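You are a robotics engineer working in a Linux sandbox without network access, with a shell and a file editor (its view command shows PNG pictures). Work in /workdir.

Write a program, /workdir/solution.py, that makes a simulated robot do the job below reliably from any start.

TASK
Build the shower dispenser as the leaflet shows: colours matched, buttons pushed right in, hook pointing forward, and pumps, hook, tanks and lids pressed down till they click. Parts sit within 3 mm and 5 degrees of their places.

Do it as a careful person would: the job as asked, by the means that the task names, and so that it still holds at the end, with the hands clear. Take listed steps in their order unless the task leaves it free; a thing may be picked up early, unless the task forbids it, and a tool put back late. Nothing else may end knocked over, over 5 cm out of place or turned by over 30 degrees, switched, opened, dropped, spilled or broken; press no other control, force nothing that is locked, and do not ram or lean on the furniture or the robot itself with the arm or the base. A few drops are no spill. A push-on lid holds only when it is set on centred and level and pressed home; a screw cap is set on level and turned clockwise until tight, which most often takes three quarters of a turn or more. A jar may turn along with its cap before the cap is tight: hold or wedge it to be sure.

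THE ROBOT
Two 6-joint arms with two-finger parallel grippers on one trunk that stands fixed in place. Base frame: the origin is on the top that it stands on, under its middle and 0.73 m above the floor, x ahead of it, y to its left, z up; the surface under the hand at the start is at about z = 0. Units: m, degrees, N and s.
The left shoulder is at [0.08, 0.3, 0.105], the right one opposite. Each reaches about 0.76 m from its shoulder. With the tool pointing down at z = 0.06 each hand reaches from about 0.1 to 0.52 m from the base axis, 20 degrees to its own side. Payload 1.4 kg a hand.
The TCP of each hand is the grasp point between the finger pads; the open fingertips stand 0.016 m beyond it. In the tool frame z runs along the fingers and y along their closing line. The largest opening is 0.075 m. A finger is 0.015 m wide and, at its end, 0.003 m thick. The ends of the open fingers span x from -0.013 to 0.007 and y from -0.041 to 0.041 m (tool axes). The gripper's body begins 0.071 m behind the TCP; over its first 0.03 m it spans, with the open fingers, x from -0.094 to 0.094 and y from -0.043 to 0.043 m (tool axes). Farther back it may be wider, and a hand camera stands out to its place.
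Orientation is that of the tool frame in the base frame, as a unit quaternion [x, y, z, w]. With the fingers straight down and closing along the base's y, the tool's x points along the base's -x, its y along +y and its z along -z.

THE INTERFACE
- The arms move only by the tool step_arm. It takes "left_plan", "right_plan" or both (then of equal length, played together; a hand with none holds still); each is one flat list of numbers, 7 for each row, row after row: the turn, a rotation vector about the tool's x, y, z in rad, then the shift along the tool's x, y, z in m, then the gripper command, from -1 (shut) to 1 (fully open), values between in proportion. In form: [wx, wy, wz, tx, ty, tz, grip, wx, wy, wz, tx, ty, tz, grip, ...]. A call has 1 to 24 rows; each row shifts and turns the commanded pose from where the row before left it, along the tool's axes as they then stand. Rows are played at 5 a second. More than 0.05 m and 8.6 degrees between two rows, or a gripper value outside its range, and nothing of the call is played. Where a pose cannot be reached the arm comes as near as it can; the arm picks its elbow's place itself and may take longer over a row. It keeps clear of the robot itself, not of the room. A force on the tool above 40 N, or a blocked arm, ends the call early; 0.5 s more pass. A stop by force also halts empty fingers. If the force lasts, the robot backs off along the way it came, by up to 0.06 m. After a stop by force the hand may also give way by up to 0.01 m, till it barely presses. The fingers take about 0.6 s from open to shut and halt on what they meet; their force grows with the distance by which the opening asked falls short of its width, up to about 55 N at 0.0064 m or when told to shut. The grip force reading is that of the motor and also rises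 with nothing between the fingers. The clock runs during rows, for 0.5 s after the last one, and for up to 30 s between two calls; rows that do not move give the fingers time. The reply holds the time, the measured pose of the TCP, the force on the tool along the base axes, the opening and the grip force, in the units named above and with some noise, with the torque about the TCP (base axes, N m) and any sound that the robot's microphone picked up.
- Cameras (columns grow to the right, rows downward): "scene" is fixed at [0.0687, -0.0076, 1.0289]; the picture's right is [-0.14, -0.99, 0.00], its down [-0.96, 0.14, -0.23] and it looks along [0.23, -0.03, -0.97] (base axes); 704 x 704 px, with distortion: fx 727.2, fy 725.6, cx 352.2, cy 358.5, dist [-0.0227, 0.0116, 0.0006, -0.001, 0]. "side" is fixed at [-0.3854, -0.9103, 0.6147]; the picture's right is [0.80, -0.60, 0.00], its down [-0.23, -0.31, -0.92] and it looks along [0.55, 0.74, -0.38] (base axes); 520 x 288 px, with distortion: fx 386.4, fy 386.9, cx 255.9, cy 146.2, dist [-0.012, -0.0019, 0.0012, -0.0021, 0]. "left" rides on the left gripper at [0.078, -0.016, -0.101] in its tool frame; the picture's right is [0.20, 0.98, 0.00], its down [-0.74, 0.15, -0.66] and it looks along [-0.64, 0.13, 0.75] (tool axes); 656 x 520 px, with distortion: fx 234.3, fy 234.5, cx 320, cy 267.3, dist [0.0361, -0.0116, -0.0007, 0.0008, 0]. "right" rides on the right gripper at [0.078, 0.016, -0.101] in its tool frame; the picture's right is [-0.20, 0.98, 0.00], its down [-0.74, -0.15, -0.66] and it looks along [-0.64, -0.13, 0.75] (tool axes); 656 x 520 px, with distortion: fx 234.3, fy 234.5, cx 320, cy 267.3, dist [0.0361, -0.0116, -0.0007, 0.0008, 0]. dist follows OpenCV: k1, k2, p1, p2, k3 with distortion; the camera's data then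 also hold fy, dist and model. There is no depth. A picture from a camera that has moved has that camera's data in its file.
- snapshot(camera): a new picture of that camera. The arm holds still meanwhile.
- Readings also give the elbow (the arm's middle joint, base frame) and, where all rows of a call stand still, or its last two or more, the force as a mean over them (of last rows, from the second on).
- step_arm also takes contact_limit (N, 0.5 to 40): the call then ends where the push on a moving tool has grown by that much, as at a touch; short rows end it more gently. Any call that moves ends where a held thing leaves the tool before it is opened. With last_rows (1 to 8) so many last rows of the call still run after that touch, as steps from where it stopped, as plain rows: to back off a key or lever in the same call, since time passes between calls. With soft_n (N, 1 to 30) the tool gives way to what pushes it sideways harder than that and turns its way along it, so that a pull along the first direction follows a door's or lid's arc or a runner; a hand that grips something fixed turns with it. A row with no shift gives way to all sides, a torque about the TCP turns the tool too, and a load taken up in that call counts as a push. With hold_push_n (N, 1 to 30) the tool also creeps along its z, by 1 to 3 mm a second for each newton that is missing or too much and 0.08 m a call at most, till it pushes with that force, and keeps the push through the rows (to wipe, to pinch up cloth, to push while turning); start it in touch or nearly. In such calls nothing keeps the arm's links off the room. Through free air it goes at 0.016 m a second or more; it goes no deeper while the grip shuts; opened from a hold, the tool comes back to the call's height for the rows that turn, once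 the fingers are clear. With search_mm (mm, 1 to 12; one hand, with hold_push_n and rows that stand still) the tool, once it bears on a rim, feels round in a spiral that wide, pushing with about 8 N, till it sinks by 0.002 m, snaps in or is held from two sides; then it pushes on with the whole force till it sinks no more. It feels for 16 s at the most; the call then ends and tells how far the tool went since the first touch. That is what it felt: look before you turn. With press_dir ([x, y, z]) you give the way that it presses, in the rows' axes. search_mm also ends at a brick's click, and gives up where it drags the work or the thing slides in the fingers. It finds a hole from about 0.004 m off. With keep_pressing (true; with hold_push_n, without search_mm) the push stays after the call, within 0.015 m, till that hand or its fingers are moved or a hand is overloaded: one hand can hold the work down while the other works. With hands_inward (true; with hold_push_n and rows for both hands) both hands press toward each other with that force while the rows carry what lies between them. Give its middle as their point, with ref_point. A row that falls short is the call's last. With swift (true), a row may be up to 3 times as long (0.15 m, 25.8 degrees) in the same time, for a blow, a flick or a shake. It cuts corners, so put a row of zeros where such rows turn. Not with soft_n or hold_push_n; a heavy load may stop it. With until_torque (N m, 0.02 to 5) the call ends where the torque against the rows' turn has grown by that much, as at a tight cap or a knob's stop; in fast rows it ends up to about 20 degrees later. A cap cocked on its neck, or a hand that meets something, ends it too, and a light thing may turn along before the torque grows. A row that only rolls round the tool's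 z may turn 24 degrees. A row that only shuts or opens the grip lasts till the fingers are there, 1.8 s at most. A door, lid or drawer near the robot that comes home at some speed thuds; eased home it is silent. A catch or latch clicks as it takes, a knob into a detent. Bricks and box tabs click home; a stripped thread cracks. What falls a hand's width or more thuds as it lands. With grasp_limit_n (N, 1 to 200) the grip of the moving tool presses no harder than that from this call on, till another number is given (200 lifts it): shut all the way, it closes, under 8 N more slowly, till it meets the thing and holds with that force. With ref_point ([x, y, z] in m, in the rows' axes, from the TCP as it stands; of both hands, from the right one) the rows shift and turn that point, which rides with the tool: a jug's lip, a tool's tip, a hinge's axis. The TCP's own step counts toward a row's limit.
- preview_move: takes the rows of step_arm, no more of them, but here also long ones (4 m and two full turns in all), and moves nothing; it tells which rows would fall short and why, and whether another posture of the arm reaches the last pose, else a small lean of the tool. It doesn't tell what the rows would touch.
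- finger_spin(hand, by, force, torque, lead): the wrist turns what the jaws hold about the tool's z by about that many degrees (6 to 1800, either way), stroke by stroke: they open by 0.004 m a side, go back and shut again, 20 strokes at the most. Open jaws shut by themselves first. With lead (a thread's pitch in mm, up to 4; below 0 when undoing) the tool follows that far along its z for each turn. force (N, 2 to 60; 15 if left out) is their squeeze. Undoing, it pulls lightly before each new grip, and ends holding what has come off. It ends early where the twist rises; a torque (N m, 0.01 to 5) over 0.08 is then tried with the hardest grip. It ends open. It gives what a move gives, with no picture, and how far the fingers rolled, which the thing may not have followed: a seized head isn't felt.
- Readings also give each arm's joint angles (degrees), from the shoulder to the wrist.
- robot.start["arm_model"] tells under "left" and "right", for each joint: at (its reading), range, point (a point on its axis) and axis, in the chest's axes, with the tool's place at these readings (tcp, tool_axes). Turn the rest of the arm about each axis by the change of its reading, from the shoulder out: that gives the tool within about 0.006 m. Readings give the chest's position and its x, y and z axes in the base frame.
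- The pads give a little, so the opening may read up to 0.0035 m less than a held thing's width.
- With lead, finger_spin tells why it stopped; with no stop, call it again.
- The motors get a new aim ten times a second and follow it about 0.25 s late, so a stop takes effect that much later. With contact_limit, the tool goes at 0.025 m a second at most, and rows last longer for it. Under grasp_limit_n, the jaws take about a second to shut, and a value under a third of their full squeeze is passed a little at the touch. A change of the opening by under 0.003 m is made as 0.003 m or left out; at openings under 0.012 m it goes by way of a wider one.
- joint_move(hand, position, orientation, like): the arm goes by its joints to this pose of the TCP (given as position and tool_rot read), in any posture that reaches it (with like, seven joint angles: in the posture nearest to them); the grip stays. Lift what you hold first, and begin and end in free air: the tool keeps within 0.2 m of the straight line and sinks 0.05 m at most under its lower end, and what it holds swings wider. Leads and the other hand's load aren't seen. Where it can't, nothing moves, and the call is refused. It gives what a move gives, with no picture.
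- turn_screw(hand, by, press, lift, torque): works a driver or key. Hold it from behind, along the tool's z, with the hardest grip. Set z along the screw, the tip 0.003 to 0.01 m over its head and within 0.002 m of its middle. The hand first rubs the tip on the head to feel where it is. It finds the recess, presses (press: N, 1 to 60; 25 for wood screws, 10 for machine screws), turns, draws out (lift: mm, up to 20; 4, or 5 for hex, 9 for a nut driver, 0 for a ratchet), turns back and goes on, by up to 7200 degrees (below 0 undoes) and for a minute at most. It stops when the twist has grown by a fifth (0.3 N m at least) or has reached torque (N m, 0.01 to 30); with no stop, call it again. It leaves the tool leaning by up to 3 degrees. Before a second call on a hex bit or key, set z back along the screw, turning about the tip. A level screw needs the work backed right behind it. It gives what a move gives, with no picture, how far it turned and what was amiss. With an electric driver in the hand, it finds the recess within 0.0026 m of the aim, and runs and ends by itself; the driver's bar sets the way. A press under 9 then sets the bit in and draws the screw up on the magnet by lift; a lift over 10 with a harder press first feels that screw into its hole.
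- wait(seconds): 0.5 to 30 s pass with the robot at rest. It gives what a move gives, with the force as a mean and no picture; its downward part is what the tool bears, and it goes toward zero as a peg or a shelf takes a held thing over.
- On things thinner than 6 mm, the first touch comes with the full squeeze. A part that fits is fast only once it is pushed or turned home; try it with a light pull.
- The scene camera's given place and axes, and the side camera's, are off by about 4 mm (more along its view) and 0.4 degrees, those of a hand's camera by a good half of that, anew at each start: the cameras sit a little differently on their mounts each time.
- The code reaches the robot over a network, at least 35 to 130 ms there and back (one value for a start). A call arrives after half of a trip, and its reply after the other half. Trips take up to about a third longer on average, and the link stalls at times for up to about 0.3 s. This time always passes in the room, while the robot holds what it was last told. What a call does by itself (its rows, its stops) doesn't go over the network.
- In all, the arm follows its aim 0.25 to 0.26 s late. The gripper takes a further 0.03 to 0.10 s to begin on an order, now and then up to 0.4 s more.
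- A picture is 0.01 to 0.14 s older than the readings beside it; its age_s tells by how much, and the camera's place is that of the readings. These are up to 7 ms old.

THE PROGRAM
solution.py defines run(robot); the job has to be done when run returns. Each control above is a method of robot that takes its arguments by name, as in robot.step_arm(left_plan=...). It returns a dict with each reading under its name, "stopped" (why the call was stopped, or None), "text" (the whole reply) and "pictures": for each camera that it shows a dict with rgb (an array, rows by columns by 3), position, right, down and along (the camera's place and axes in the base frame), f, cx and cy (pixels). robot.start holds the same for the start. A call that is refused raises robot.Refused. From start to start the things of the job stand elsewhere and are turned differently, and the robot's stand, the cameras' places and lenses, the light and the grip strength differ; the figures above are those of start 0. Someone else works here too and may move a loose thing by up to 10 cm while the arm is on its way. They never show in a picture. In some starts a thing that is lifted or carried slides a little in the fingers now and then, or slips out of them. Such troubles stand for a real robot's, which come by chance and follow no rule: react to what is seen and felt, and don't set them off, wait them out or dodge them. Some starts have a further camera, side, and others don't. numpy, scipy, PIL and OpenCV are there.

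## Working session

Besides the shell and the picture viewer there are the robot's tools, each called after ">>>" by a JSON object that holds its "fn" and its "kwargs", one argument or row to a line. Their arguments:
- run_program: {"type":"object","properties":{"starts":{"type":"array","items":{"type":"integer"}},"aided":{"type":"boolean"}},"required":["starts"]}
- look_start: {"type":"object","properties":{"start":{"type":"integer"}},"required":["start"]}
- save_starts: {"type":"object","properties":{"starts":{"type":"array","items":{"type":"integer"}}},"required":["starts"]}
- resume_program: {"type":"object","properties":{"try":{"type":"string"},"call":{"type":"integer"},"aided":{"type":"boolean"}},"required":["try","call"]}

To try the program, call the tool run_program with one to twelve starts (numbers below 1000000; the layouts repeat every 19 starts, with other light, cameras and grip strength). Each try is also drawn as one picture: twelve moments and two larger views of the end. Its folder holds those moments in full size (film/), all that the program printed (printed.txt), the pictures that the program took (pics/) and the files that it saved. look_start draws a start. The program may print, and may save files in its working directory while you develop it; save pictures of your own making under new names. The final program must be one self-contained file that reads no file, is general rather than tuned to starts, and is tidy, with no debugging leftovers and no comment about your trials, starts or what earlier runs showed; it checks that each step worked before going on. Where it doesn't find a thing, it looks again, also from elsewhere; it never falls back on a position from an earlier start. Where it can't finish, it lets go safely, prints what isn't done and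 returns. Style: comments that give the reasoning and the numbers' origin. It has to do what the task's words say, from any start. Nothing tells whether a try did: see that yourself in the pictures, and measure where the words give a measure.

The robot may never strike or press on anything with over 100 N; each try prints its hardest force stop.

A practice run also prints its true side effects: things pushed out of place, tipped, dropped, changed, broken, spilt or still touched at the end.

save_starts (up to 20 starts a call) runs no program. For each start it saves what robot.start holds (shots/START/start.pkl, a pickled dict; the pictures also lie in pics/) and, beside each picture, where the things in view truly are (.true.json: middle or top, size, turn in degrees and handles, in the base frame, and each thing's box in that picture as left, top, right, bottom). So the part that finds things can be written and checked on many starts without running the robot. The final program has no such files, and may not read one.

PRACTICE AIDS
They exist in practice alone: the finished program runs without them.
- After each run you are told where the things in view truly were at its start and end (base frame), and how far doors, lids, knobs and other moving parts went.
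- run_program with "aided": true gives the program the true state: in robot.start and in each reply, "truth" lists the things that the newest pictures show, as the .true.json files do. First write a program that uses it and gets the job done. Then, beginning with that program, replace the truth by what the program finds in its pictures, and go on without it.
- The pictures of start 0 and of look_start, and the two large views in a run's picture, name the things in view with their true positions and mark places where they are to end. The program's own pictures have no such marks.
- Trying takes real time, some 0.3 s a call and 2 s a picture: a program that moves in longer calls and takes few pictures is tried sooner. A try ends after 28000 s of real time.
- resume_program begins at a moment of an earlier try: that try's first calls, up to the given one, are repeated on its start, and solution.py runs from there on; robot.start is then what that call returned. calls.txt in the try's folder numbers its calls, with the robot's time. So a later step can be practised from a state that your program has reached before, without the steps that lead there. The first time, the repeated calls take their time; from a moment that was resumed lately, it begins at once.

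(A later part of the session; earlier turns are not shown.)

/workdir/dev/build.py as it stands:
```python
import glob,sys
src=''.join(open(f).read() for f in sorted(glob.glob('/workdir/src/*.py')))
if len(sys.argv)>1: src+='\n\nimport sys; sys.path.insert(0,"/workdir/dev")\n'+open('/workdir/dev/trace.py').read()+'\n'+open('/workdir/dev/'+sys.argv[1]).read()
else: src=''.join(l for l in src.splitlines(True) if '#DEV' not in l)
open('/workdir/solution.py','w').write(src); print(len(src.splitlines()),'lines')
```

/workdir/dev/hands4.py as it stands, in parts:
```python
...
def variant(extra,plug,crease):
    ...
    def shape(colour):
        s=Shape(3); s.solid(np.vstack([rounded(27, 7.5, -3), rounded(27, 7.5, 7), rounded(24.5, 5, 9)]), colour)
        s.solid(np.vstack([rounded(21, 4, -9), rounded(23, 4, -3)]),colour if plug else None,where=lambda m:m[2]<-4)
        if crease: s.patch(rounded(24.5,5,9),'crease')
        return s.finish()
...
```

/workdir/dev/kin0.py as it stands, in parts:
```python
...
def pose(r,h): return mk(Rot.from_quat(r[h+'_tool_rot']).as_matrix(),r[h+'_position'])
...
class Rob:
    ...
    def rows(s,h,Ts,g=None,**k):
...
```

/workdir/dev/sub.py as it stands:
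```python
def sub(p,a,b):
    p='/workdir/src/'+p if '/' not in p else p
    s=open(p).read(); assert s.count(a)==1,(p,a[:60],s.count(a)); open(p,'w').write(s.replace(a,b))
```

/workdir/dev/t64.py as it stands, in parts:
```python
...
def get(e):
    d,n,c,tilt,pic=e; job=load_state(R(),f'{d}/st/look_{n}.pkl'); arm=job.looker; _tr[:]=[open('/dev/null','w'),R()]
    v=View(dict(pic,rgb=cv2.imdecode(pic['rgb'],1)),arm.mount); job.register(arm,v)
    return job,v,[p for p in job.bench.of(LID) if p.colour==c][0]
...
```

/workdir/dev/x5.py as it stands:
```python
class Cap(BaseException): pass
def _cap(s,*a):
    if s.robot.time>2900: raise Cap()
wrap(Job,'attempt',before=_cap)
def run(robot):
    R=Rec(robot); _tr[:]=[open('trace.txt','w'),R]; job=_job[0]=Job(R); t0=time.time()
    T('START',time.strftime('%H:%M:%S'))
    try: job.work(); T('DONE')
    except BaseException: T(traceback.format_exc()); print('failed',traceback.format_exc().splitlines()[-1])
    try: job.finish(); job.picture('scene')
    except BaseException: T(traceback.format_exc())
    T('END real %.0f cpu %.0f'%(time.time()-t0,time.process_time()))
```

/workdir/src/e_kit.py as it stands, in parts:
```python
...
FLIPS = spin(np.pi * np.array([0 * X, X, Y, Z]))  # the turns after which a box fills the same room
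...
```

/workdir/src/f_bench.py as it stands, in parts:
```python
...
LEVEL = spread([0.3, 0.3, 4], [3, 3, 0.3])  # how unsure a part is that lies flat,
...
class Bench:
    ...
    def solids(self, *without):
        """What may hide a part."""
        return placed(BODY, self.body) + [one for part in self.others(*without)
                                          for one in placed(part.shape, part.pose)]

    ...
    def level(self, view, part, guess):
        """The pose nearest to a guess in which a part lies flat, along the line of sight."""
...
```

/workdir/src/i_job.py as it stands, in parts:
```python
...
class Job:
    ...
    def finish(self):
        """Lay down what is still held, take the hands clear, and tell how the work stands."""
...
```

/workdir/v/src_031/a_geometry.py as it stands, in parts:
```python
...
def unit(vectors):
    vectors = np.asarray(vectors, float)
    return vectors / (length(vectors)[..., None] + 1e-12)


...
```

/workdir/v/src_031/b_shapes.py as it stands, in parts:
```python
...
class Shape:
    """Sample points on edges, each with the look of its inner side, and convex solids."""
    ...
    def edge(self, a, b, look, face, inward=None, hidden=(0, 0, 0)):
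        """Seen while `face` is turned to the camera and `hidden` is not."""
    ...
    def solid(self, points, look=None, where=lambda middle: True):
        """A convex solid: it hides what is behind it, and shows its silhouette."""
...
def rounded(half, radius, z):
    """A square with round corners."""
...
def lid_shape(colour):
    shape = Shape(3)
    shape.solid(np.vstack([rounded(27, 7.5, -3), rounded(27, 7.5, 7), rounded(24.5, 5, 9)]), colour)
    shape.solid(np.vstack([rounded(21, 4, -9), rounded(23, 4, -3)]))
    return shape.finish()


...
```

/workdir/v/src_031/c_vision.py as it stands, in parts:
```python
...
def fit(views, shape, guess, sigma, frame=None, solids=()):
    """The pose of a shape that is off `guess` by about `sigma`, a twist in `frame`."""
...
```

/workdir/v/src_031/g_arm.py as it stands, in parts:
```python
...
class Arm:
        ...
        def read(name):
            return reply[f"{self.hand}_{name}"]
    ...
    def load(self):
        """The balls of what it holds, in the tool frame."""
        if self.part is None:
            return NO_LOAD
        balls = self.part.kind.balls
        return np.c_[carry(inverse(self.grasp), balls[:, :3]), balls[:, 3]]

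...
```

```bash
cat /tmp/bash_jobs.1000/5ef834420d25/stdout | tail -3; cd /workdir; cat src/f_bench.py | sed -n 1,345p
```

```text
(0, 1, 0) 148 err [1.02 4.22] tilt [0.42 0.87] score [0.59 0.66 0.83] cpu 2.0
 off: 27.1015:865(3,12,0.89) 28.1102:582(14,0,0.92) 28.1102:614(9,0,0.69) 28.1105:608(5,0,0.93) 28.1105:679(14,0,0.60) 28.1109:597(5,0,0.95) 28.1109:628(6,0,0.80) 28.1111:707(10,0,0.94) 28.1111:778(6,0,0.83) 29.1117:587(7,1,0.81) 29.1122:548(8,0,0.96) 29.1122:581(6,0,0.82) 29.1122:614(6,1,0.73)
 slides found 0.81; scores of the missed [0.59 0.76 0.88]


# --------------------------------------------------------------------------
# The bench: where everything is, as far as the pictures have shown it.
# --------------------------------------------------------------------------

BODY, BOARD_EDGE, LEAFLET = body_shape(), board_shape(), leaflet_shape()
LEAFLET_LEAN = about(Y, 30 * DEG)
BOARD = ([-136, -347, 0], [144, 373, BOARD_TOP])
# The scene camera's pole, which leans back from its foot, and the arms' feet and columns.
POLE = [box([-50, -50, 0], [50, 50, 45]), box([-40, -40, 0], [40, 40, 110]),
        box([-30, -30, 0], [30, 30, 700], shift(0.08 * Z) @ about(Y, -25 * DEG))]
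STANDS = [box([x0, 300 * side - wide, 0], [x1, 300 * side + wide, z]) for side in (1, -1)
          for x0, x1, wide, z in ((18, 102, 112, 52), (22, 98, 38, 100))]
LEVEL = spread([0.3, 0.3, 4], [3, 3, 0.3])  # how unsure a part is that lies flat,
TIPPED = spread([7, 7, 4], [3, 3, 4])       # and one that may lean on something
FOUND = 0.42                                # true fits score 0.5 to 0.9, false ones under 0.35
FAINT = 0.28                                # enough, in glare or blur, where a part is expected


def box_corners(pose, half):
    return carry(pose, block(-half, half))


class Bench:
    def __init__(self):
        self.board = self.body = None  # the same frame, as long as the body stands level in its jig
        self.leaflet, self.clutter = None, []
        self.ghosts = []  # kinds and places that a close look has shown to be empty
        self.parts = [Part(PUMP) for _ in COLOURS] + [Part(HOOK)] + [
            Part(kind, colour) for kind in (BUTTON, TANK, LID) for colour in COLOURS]

    # ----- What is where

    def of(self, kind):
        return [part for part in self.parts if part.kind is kind]

    def others(self, *without):
        return [part for part in self.parts if part.pose is not None and part not in without]

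    def ground(self):
        return [box([-500, -900, -50], [900, 900, 0]), box(*BOARD, self.board)]

    def fixtures(self):
        body = [box([FRONT, -111, 0], [40.5, 111, DECK], self.body),
                box([36.5, -85, 0], [40.5, 107, PLATE_TOP], self.body)]
        jig = [box([-52, y, 0], [53, y + 34, JIG_TOP], self.board) for y in (88, -122)]
        if self.leaflet is None:  # then all that is behind the board is kept clear
            leaflet = box([0, -400, 0], [150, 400, 304], self.board @ shift(0.16 * X) @ LEAFLET_LEAN)
        else:
            leaflet = box([-5, -210, 0], [150, 210, 304], self.leaflet)
        return body + jig + [leaflet] + POLE + STANDS + self.clutter

    def obstacles(self, *without):
        """Every box, the table and the board first."""
        return self.ground() + self.fixtures() + [one for part in self.others(*without)
                                                  for one in part.boxes()]

    def suspected(self):
        """The boxes that lost parts would fill if they had ended in their seats after all."""
        return [(seat @ pose, half) for part in self.parts if part.handled and part.pose is None and not part.held
                for seat in self.seats(part) for pose, half in part.kind.boxes]

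    def solids(self, *without):
        """What may hide a part."""
        return placed(BODY, self.body) + [one for part in self.others(*without)
                                          for one in placed(part.shape, part.pose)]

    def height(self, points):
        """Of the ground under these points."""
        local = carry(inverse(self.board), np.atleast_2d(points))[:, :2] / MM
        return ((local > BOARD[0][:2]) & (local < BOARD[1][:2])).all(1) * BOARD_TOP * MM

    def seats(self, part):
        """The free places where this part belongs."""
        for tank in self.of(TANK):  # a lid misses its tank if their headings differ by 3 degrees
            if part.kind is LID and tank.colour == part.colour and tank.home:
                return [tank.pose @ shift(LID.seat - TANK.seat)]
        columns = [BAY[part.colour]] if part.colour else BAY.values() if part.kind is PUMP else [0]
        seats = [self.body @ shift(part.kind.seat + y * MM * Y) for y in columns]
        taken = [other.seat for other in self.parts if other.seat is not None and other is not part]
        return [seat for seat in seats if not any(np.allclose(seat, one) for one in taken)]

    def uppermost(self):
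        """The parts in seats that no other one sits on."""
        seated = [part for part in self.parts if part.seat is not None]
        steps = [[(inverse(part.seat) @ other.seat)[:3, 3] for other in seated] for part in seated]
        return [part for part, row in zip(seated, steps) if not any(z > MM > np.hypot(x, y) for x, y, z in row)]

    # ----- Finding things

    def find_body(self, view):
        """Its pink stripe is tried on every pink patch of about that size."""
        stripe, fits = np.array([-29.5, BAY["pink"], DECK]) * MM, []
        shape = BODY.joined([(BOARD_EDGE, np.eye(4))])
        for points, area in view.blobs("pink", stripe[2], np.ones(view.size[::-1], np.uint8)):
            if 200 < area / MM ** 2 < 1200:
                poses = shift(points.mean(0)) @ turns(120) @ shift(-stripe)
                fits += [fit([view], shape, pose, spread([0.1, 0.1, 2], [4, 4, 3]))
                         for pose in sweep(view, shape, poses, (6 * MM, 6 * MM))[:1]]
        best = max(fits, key=lambda one: one.score, default=None)
        if best is not None and best.score > FOUND:
            heading = np.arctan2(best.pose[1, 0], best.pose[0, 0])
            self.board = self.body = shift(best.pose[:3, 3] * [1, 1, 0]) @ about(Z, heading)
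        return self.body is not None

    def built(self, *more):
        """The body as one shape with the parts that are home in it, and the solids of the others."""
        home = [part for part in self.parts if part.home]
        members = [(part.shape, part.pose) for part in home] + list(more)
        return (BODY.joined((shape, inverse(self.body) @ pose) for shape, pose in members),
                [one for part in self.others(*home) for one in placed(part.shape, part.pose)])

    def locate(self, view, sigma, frame):
        """Correct a view's pose by what is built and by the board."""
        shape, rest = self.built((BOARD_EDGE, self.board))
        return fit([view], shape, self.body, sigma, frame, rest)

    def follow_body(self, view):
        """A knock may leave the light body up on its jig's lip, with one side or all, till it drops back."""
        shape, rest = self.built()
        best = level = fit([view], shape, self.board, spread(0.3, 1), solids=rest)
        deck, foot, lip = shift(DECK * MM * Z), shift(BOARD_TOP * MM * Z), JIG_TOP - BOARD_TOP
        # Within the jig, its play and the camera's errors make 1.6 mm at most.
        if apart(level.pose @ deck, self.board @ deck)[0] > 1.9 * MM or level.score < FOUND:
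            perches = [shift(lip * MM * Z)] + [shift(lip * MM / 2 * Z) @ about(axis, way * lip / span)
                                               for axis, span in ((Y, 81), (X, 222)) for way in (1, -1)]
            best = max((fit([view], shape, start, spread([0.5, 1, 1.5], [4, 4, 0.5]), start @ foot, rest)
                        for start in [self.body, *self.board @ foot @ perches @ inverse(foot)]),
                       key=lambda one: one.merit)
        self.debug = level, best  #DEV
        pose = best.pose if best.score > FOUND and best.merit > 1.04 * level.merit else self.board
        for part in self.parts:
            if part.seat is not None:
                part.seat, part.pose = pose @ inverse(self.body) @ [part.seat, part.pose]
        self.body = pose

    def find_surroundings(self, view):
        """The leaflet, somewhere behind the board, and the cloth beside it."""
        poses = self.board @ shift(0.18 * X) @ about(Z, np.arange(-24, 25, 2) * DEG) @ LEAFLET_LEAN
        fits = [fit([view], LEAFLET, pose, spread([0.1, 0.5, 1.5], [5, 5, 0.3]), solids=self.solids())
                for pose in sweep(view, LEAFLET, poses, (0.06, 0.18), self.solids())[:2]]
        best = max(fits, key=lambda one: one.score, default=None)
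        if best is not None and best.score > 0.3:
            self.leaflet = best.pose
        for points, area in view.blobs("yellow", 0.025, self.work_area(view)):
            if area > 0.06 ** 2:
                middle, size, angle = cv2.minAreaRect(points[:, :2].astype(np.float32))
                # Its ragged, soft fringe may be brushed; the heap is up to 7 cm high.
                self.clutter.append((shift([*middle, 0.03]) @ about(Z, angle * DEG),
                                     np.r_[np.multiply(size, 0.4), 0.03]))

    def work_area(self, view):
        middle = self.board[1, 3]
        return view.outline(block([0.03, middle - 0.62, 0], [0.68, middle + 0.62, 0.001]))

    def unexplained(self, view):
        """The pixels of the work area that no known thing covers."""
        known = [box_corners(*one) for one in self.fixtures()[:2] + POLE[:2] + STANDS]
        known += [part.corners() for part in self.others()]
        if self.leaflet is not None:
            known.append(carry(self.leaflet, LEAFLET.corners))
        covered = np.max([view.outline(corners) for corners in known], 0)
        return self.work_area(view) & (1 - cv2.dilate(covered, np.ones((3, 3), np.uint8)))

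    def lay(self, view, part, pose):
        """Move a pose along the line of sight until the part just touches the ground."""
        ray = pose[:3, 3] - view.pose[:3, 3]
        points = carry(pose, np.vstack([part.shape.points, part.shape.corners]))
        return shift(ray * (self.height(points) - points[:, 2]).max() / min(ray[2], -0.03)) @ pose

    def level(self, view, part, guess):
        """The pose nearest to a guess in which a part lies flat, along the line of sight."""
        up = guess[:3, :3] @ part.kind.nearest_rest(guess)[0]
        righting = spin(unit(np.cross(up, Z)) * np.arccos(min(up[2], 1)))
        flat = shift(guess[:3, 3]) @ righting @ rigid(guess[:3, :3])
        ray, lowest = flat[:3, 3] - view.pose[:3, 3], carry(flat, part.shape.corners)[:, 2].min()
        # It lies on the ground under its middle, unless it would then reach well into the board.
        for ground in (self.height(flat[:3, 3])[0], BOARD_TOP * MM):
            pose = shift(ray * (ground - lowest) / min(ray[2], -0.03)) @ flat
            if self.height(carry(pose, 0.75 * part.shape.corners)).max() <= ground:
                break
        return pose

    def over_edge(self, part, pose):
        """The way off the board, if a part may have tipped over its edge: for that its
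        middle must be outside and a corner inside, give or take 7 mm."""
        points = carry(inverse(self.board) @ pose, np.vstack([np.zeros(3), part.shape.corners]))
        beyond = (points[:, None, :2] / MM - np.array(BOARD)[:, :2]) * [[-1], [1]]
        if beyond[0].max() > -7 and beyond.max((1, 2)).min() < 7:
            return self.board[:3, :3] @ [-X, -Y, X, Y][beyond[0].argmax()]

    def may_lean(self, part, pose):
        balls = part.kind.balls
        touching = box_gaps(carry(pose, balls[:, :3]), balls[:, 3], self.obstacles(part)[2:]).min() < 0
        return touching or self.over_edge(part, pose) is not None

    def on_body(self, view, part, guess, sigma):
        """Fit a part on the white body, where chrome has no look of its own."""
        view = copy.copy(view)
        view.blind = np.maximum(view.blind, part.shape.chrome)
        return fit([view], part.shape, guess, sigma, solids=self.solids(part))

    def refit(self, view, part, guess):
        """Fit a loose part near a guess: lying flat, unless leaning explains it better."""
        if carry(guess, part.shape.corners)[:, 2].min() > (DECK - 20) * MM:
            return self.on_body(view, part, guess, spread(3, 2))
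        solids, level = self.solids(part), self.level(view, part, guess)
        flat = fit([view], part.shape, level, LEVEL, solids=solids)
        if part.kind in (PUMP, HOOK, TANK):  # most of their edges fit just as well the wrong way round
            support = [view.support(part.shape, flat.pose @ flip, solids) for flip in FLIPS]
            if max(support) > support[0] + 4:
                flip = FLIPS[np.argmax(support)]
                guess, level = guess @ flip, flat.pose @ flip
                flat = fit([view], part.shape, level, LEVEL, solids=solids)
        if not self.may_lean(part, flat.pose):
            return flat
        starts, outward = [guess], self.over_edge(part, flat.pose)
        if outward is not None:
            tilts = about(np.cross(Z, outward), np.array([10, 20, 30]) * DEG)
            starts += [self.lay(view, part, shift(flat.pose[:3, 3]) @ tilt @ rigid(flat.pose[:3, :3]))
                       for tilt in tilts]
        rough = (fit([view], part.shape, start, TIPPED, solids=solids) for start in starts)
        tipped = max((fit([view], part.shape, self.lay(view, part, one.pose), spread(2, [1.5, 1.5, 0.7]), solids=solids)
                      for one in rough), key=lambda one: one.merit)
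        # A part across the board's edge is as likely to lean as not, and one that leant will still do so.
        lead = -0.03 if apart(level, guess)[1] > 6 * DEG else 0.12 if outward is None else 0.03
        return tipped if tipped.score > flat.score + lead else flat

    def mistrust(self, part, pose):
        """What is taken off a fit's score for an odd rest, for a place far from the board,
        where other things show, and for one where such a part was sought in vain."""
        odd = np.interp(part.kind.nearest_rest(pose)[1], (0, 0.1, 6), (0, 0.05, 0.1))
        far = np.interp(box_gaps(pose[None, :3, 3] * [1, 1, 0], 0, self.ground())[1], (0.1, 0.3), (0, 0.3))
        ghosts = sum(name == part.kind.name and length(place - pose[:3, 3]) < 0.02 for name, place in self.ghosts)
        return odd + far + 0.15 * ghosts

    def in_seat(self, view, part, seat):
        """The best fit of a part anywhere along its way into a seat, or toppled in it."""
        kind = part.kind
        fits = [self.on_body(view, part, seat @ shift(-kind.way * proud), spread(1.5, 0.6 + 3 * abs(kind.way)))
                for proud in np.arange(0, kind.travel, 5 * MM)]
        if kind is HOOK:
            fits += [one for one in [self.on_body(view, part, seat @ TOPPLED, spread(1.5, 1))] if one.score > 0.38]
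        return max(fits, key=lambda one: one.merit)

    def on_top(self, view, part):
        """Look for a part that may have fallen onto the deck or onto the tanks."""
        kind, solids, fits = part.kind, self.solids(part), []
        tanks = [tank.corners()[:, 2].max() for tank in self.of(TANK) if tank.seat is not None]
        known = [(BODY, self.body)] + [(other.shape, other.pose) for other in self.others(part)]
        for level in [DECK * MM] + tanks[:1]:
            for rest, period, _ in kind.rests:
                poses = self.body @ shift(level * Z) @ kind.lying(rest, period, 10)
                for pose in sweep(view, part.shape, poses, (0.04, 0.11))[:2]:
                    found = fit([view], part.shape, pose, spread([5, 5, 4], [3, 3, 2]), solids=solids)
                    # Edges that it would hide, and that are seen all the same, speak against it.
                    hidden = sum(view.support(*one, []) - view.support(*one, placed(part.shape, found.pose))
                                 for one in known)
                    found.score -= self.mistrust(part, found.pose) + max(hidden, 0) / max(found.count, 1)
                    fits.append(found)
        best = max(fits, key=lambda one: one.merit, default=None)
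        self.debug = best  #DEV
        if best is not None and best.score > FOUND + 0.05 and best.merit > 8:
            part.pose = best.pose

    def candidates(self, view, part, allowed):
        """Fits of a part to the unexplained patches of its colour, likeliest first."""
        kind, solids, fits = part.kind, self.solids(part), []
        face = np.prod(np.sort(2 * kind.half)[1:])
        if not part.colour:  # the arms have black and grey pieces too
            allowed = allowed & (1 - view.foreign)
        # Pale wood is nearly grey, so grey must be beyond doubt. A standing pump shows little black.
        looks = [(part.colour, 0.5)] if part.colour else [("grey", 0.75)] + [("black", 0.5)] * (kind is PUMP)
        for points, area in (blob for look, least in looks
                             for blob in view.blobs(look, BOARD_TOP * MM + kind.half.min(), allowed, least)):
            if not 0.08 < area / face < 6:
                continue
            span = np.minimum(np.ptp(points[:, :2], axis=0) / 3 + kind.half.max() / 2, 0.055)
            under = self.height(points.mean(0))[0]
            for rest, period, _ in (one for one in kind.rests if one[2] < 1 or part.handled):
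                poses = kind.lying(rest, period, 10)
                spot = view.at_height(view.project(points.mean(0)), under + poses[0, 2, 3])[0]
                for pose in sweep(view, part.shape, shift([*spot[:2], under]) @ poses, span, solids)[:2]:
                    found = fit([view], part.shape, pose, LEVEL, solids=solids)
                    found.score -= self.mistrust(part, found.pose)
                    fits.append(found)
        return sorted(fits, key=lambda one: -one.merit)

    def find(self, view, part, tried):
        """The best fit of a part to pixels that nothing explains, if it is good enough."""
        allowed = self.unexplained(view)
        if part.name not in tried:
            tried[part.name] = self.candidates(view, part, allowed)
        fits = [one for one in tried[part.name] if one.count > 12
                and sample(allowed, view.project(one.pose[None, None, :3, 3])).all()]
        fits = [self.refit(view, part, one.pose) for one in fits[:3] if one.merit >= 0.7 * fits[0].merit]
        for one in fits:
            one.score -= self.mistrust(part, one.pose)
        part.debug = [round(one.score, 2) for one in fits]  #DEV
        return [one for one in sorted(fits, key=lambda one: one.merit)[-1:] if one.score > FOUND and one.merit > 8]

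    def find_parts(self, view):
        """Look for the parts that have no place. Large ones go first and hide their pixels.
        The hook's shape fits a pump fairly well, so among those four the best fit goes first."""
        tried, grey = {}, self.of(PUMP) + self.of(HOOK)
        for rivals in [[part] for kind in (TANK, LID, BUTTON) for part in self.of(kind)] + [grey] * len(grey):
            sought = {part.name: part for part in rivals[::-1] if part.pose is None and not part.held}
            finds = [(one, part) for part in sought.values() for one in self.find(view, part, tried)]
            if finds:
                best, part = max(finds, key=lambda find: find[0].merit)
                part.pose = best.pose

    def review(self, view, close):
        """Check the loose parts in plain sight. Returns those that are nowhere in this view."""
        doubtful = []
        for part in [part for part in self.others() if part.seat is None]:
            sight = view.sees(carry(part.pose, part.shape.points), self.solids(part)).mean()
            if sight < 0.6 or close and length(part.pose[:3, 3] - view.pose[:3, 3]) > 0.28:
                continue
            found = self.refit(view, part, part.pose)
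            if close and part.kind is BUTTON:  # only from close by can its 38 mm be told from its 36 mm
                turned = self.refit(view, part, part.pose @ turns(4)[1])
                if turned.score > found.score + part.bias:
                    found = turned
                part.bias = max(part.bias, 0.08)
            if close and part.kind is LID and abs(found.pose[2, 2]) > 0.8:  # or which way up a lid is
                turned = self.refit(view, part, found.pose @ FLIPS[1])
                if turned.score > found.score + (-0.1 if found.pose[2, 2] < 0 else 0.13 if part.handled else 1):
                    found = turned
            part.debug = found.score  #DEV
            if found.score > FAINT and (close or apart(found.pose, part.pose)[0] > 5 * MM):
                part.pose = found.pose
            # What passes for a button may be a missing tank's label, and the hook a missing pump.
            suspect = any(other.colour == part.colour and other.pose is None and not other.held
                          for other in self.of({BUTTON: TANK, HOOK: PUMP}.get(part.kind)))
            if found.score < FOUND or suspect:
                doubtful.append((part, part.pose, found.score))
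                part.pose = None
        self.find_parts(view)
        doubtful = [(part, pose, score) for part, pose, score in doubtful if part.pose is None]
        for part, pose, _ in doubtful:
            if box_gaps(pose[None, :3, 3], 0, self.obstacles()[2:]).min() > 0:  # not inside something else
                part.pose = pose
        return [part for part, _, score in doubtful if score <= FAINT or part.pose is None]
```

```bash
sleep 45; cat /tmp/bash_jobs.1000/5ef834420d25/stdout | tail -3; cd /workdir/dev; export OMP_NUM_THREADS=1 OPENBLAS_NUM_THREADS=1; python3 - <<'E'
s=open('hands4.py').read()
s=s.replace("colour if plug else None,where=lambda m:m[2]<-4)","colour if plug==1 else None,where=lambda m:m[2]<-4)\n        foot=rounded(21,4,-9)\n        for a,b in zip(foot,np.roll(foot,-1,0)) if plug==2 else (): s.edge(a,b,colour,unit(np.cross(b-a,Z)),Z,-Z)")
open('hands4.py','w').write(s)
E
time python3 hands4.py "[(0,2,0)]"; head -30 seats.py; grep -l "lids.pkl" *.py
```

```text
(0, 1, 0) 148 err [1.02 4.22] tilt [0.42 0.87] score [0.59 0.66 0.83] cpu 2.0
 off: 27.1015:865(3,12,0.89) 28.1102:582(14,0,0.92) 28.1102:614(9,0,0.69) 28.1105:608(5,0,0.93) 28.1105:679(14,0,0.60) 28.1109:597(5,0,0.95) 28.1109:628(6,0,0.80) 28.1111:707(10,0,0.94) 28.1111:778(6,0,0.83) 29.1117:587(7,1,0.81) 29.1122:548(8,0,0.96) 29.1122:581(6,0,0.82) 29.1122:614(6,1,0.73)
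 slides found 0.81; scores of the missed [0.59 0.76 0.88]
(0, 2, 0) 148 err [1.02 4.28] tilt [0.42 0.91] score [0.59 0.65 0.83] cpu 1.9
 off: 27.1015:865(3,12,0.89) 28.1102:582(14,0,0.92) 28.1102:614(9,0,0.71) 28.1105:608(5,0,0.93) 28.1105:679(14,0,0.60) 28.1109:597(5,0,0.95) 28.1109:628(6,0,0.82) 28.1111:707(10,0,0.94) 28.1111:741(5,1,0.88) 28.1111:778(6,0,0.82) 29.1117:587(7,1,0.82) 29.1122:548(8,0,0.96) 29.1122:581(6,0,0.83) 29.1122:614(6,1,0.74) 30.1124:725(5,0,0.55)
 slides found 0.80; scores of the missed [0.6  0.76 0.88]
from load import *
ims=[];lab=[];rows=[]
for e in pickle.load(open('seats.pkl','rb')):
    b=Bench(); b.body=e['body']; free=list(b.parts)
    for k,c,P in e['others']:
        p=[p for p in free if p.kind.name==k and p.colour==c][0]; free.remove(p); p.pose=P
    hook=b.of(HOOK)[0]; seat=b.seats(hook)[0]; v=View(dict(e['pic'],rgb=cv2.imdecode(e['pic']['rgb'],1)),e['pose'],e['solids'])
    f=b.in_seat(v,hook,seat); proud=(f.pose[2,3]-seat[2,3])/MM
    rows.append('%s t%.0f/%d old %s %s new %.1f %.2f/%d'%(e['id'][1:],*e['true'],*e['old'],proud,f.score,f.count))
    ims.append(overlay(v,[(hook.shape,f.pose)],2,200)); lab.append(e['id'][1:])
for a,b_ in zip(rows[::2],rows[1::2]): print(a.ljust(58),b_)
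mont(ims,10,'../v/a.png',lab)
mklids.py
t64.py
t65.py
real	3m4.470s
user	5m27.216s
sys	0m2.327s
```

```bash
cat /tmp/bash_jobs.1000/5ef834420d25/stdout | tail -3 | cut -c1-300; cd /workdir/dev; cat t65.py; python3 - <<'E'
from sub import sub
sub('b_shapes.py','''    shape.solid(np.vstack([rounded(21, 4, -9), rounded(23, 4, -3)]))
''','''    foot = rounded(21, 4, -9)
    shape.solid(np.vstack([foot, rounded(23, 4, -3)]))
    for a, b in zip(foot, np.roll(foot, -1, 0)):  # from below, the plug does not show against the rest
        shape.edge(a, b, colour, unit(np.cross(b - a, Z)), Z, -Z)
''')
E
```

```text
(0, 1, 1) 148 err [1.19 4.21] tilt [0.4  0.82] score [0.5  0.53 0.6 ] cpu 4.4
 off: 27.1015:865(3,11,0.57) 28.1102:582(14,1,0.62) 28.1102:614(9,0,0.68) 28.1105:645(5,0,0.69) 28.1105:679(14,0,0.54) 28.1109:628(6,0,0.71) 28.1111:707(9,0,0.67) 28.1111:778(7,0,0.70) 29.1117:587(7,1,0.69) 29.1122:548(7,0,0.58) 29.1122:581(6,0,0.61) 29.1122:614(5,0,0.58)
 slides found 0.59; scores of the missed [0.48 0.54 0.63]
from t64 import *
def shape2(c,rs):
    s=Shape(3); s.solid(np.vstack([rounded(27, 7.5, -3), rounded(27, 7.5, 7), rounded(24.5, 5, 9)]), c)
    s.solid(np.vstack([rounded(21, 4, -9), rounded(23, 4, -3)]))
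    for r,z in rs: s.patch(rounded(r,4,z)[::-1],'crease')
    return s.finish()
E=pickle.load(open('lids.pkl','rb')); rows=[]
for e in E[int(sys.argv[1])::2]:
    job,v,p=get(e); b=job.bench; so=b.solids(p); row=[e[3],]
    P=p.pose if p.pose[2,2]>0 else p.pose@FLIPS[1]
    for rs in ([],[(23.3,-3)],[(23.3,-3),(22.5,-7.5)]):
        sh=shape2(p.colour,rs); f=[fit([v],sh,b.level(v,p,P@F),LEVEL,solids=so) for F in FLIPS[:2]]
        row+=[f[0].score,f[1].score,v.support(sh,f[1].pose,so)-v.support(sh,f[0].pose,so)]
    print('%3d'%row[0],' | '.join('%.2f %.2f %5.1f'%tuple(row[k:k+3]) for k in (1,4,7)),'%.0f'%(between(unit(v.pose[:3,3]-P[:3,3]),Z)/DEG),flush=True)
```

```bash
cd /workdir/dev; export OMP_NUM_THREADS=1 OPENBLAS_NUM_THREADS=1; cat t64.py | head -20; cat > t98.py <<'E'
from t64 import *
def old(c):
    s=Shape(3); s.solid(np.vstack([rounded(27, 7.5, -3), rounded(27, 7.5, 7), rounded(24.5, 5, 9)]), c)
    s.solid(np.vstack([rounded(21, 4, -9), rounded(23, 4, -3)])); return s.finish()
E=pickle.load(open('lids.pkl','rb')); rows=[]
for e in E:
    job,v,p=get(e); b=job.bench; so=b.solids(p); row=[e[3],]
    P=p.pose if p.pose[2,2]>0 else p.pose@FLIPS[1]
    for sh in (old(p.colour),p.shape):
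        f=[fit([v],sh,b.level(v,p,P@F),LEVEL,solids=so) for F in FLIPS[:2]]
        row+=[f[0].score,f[1].score]
    rows.append(row)
r=np.array(rows)
for sel,nm in ((r[:,0]<90,'upright'),(r[:,0]>90,'upside')):
    a=r[sel]; print(nm,len(a),'old up',np.percentile(a[:,1],[0,10,50]),'new up',np.percentile(a[:,3],[0,10,50]),'old flip-up',np.percentile(a[:,2]-a[:,1],[0,10,50,90,100]),'new',np.percentile(a[:,4]-a[:,3],[0,10,50,90,100]))
E
time python3 t98.py
```

```text
from load import *
exec(tracing()); import load; load.save_state=lambda *a:None; load.T=lambda *a:None
class R: start={}; n=0; time=0; truth=None
def get(e):
    d,n,c,tilt,pic=e; job=load_state(R(),f'{d}/st/look_{n}.pkl'); arm=job.looker; _tr[:]=[open('/dev/null','w'),R()]
    v=View(dict(pic,rgb=cv2.imdecode(pic['rgb'],1)),arm.mount); job.register(arm,v)
    return job,v,[p for p in job.bench.of(LID) if p.colour==c][0]
if __name__=='__main__':
    E=pickle.load(open('lids.pkl','rb')); dn=[e for e in E if e[3]>90]; up=[e for e in E if e[3]<90]; ims=[]
    for e in dn[::max(1,len(dn)//8)][:8]+up[::len(up)//4][:4]:
        job,v,p=get(e); c=v.project(p.pose[None,:3,3])[0]; x,y=np.clip(c-75,0,v.size-150).astype(int)
        ims.append(cv2.resize(v.rgb[y:y+150,x:x+150].astype(np.uint8),None,fx=2,fy=2,interpolation=cv2.INTER_CUBIC))
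    mont(ims,4,'../v/a.png')
upright 61 old up [0.   0.3  0.87] new up [0.   0.3  0.86] old flip-up [-0.77 -0.34 -0.21  0.    0.1 ] new [-0.77 -0.31 -0.2   0.    0.12]
upside 30 old up [0.5  0.52 0.59] new up [0.51 0.55 0.59] old flip-up [-0.06  0.2   0.27  0.32  0.34] new [-0.06  0.19  0.27  0.3   0.34]
real	0m57.229s
user	0m56.654s
sys	0m0.247s
```

```bash
cd /workdir/dev; python3 build.py x5.py; python3 lint.py 2>&1 | tail -8; cp -r ../src ../v/src_035
```

```text
2520 lines
unused local view in find_parts
unused local tried in find_parts
unused local self in costs
unused local arm in boxes
unused local self in hover
unused local self in report
unused attr debug
long lines 0 of 2426
```

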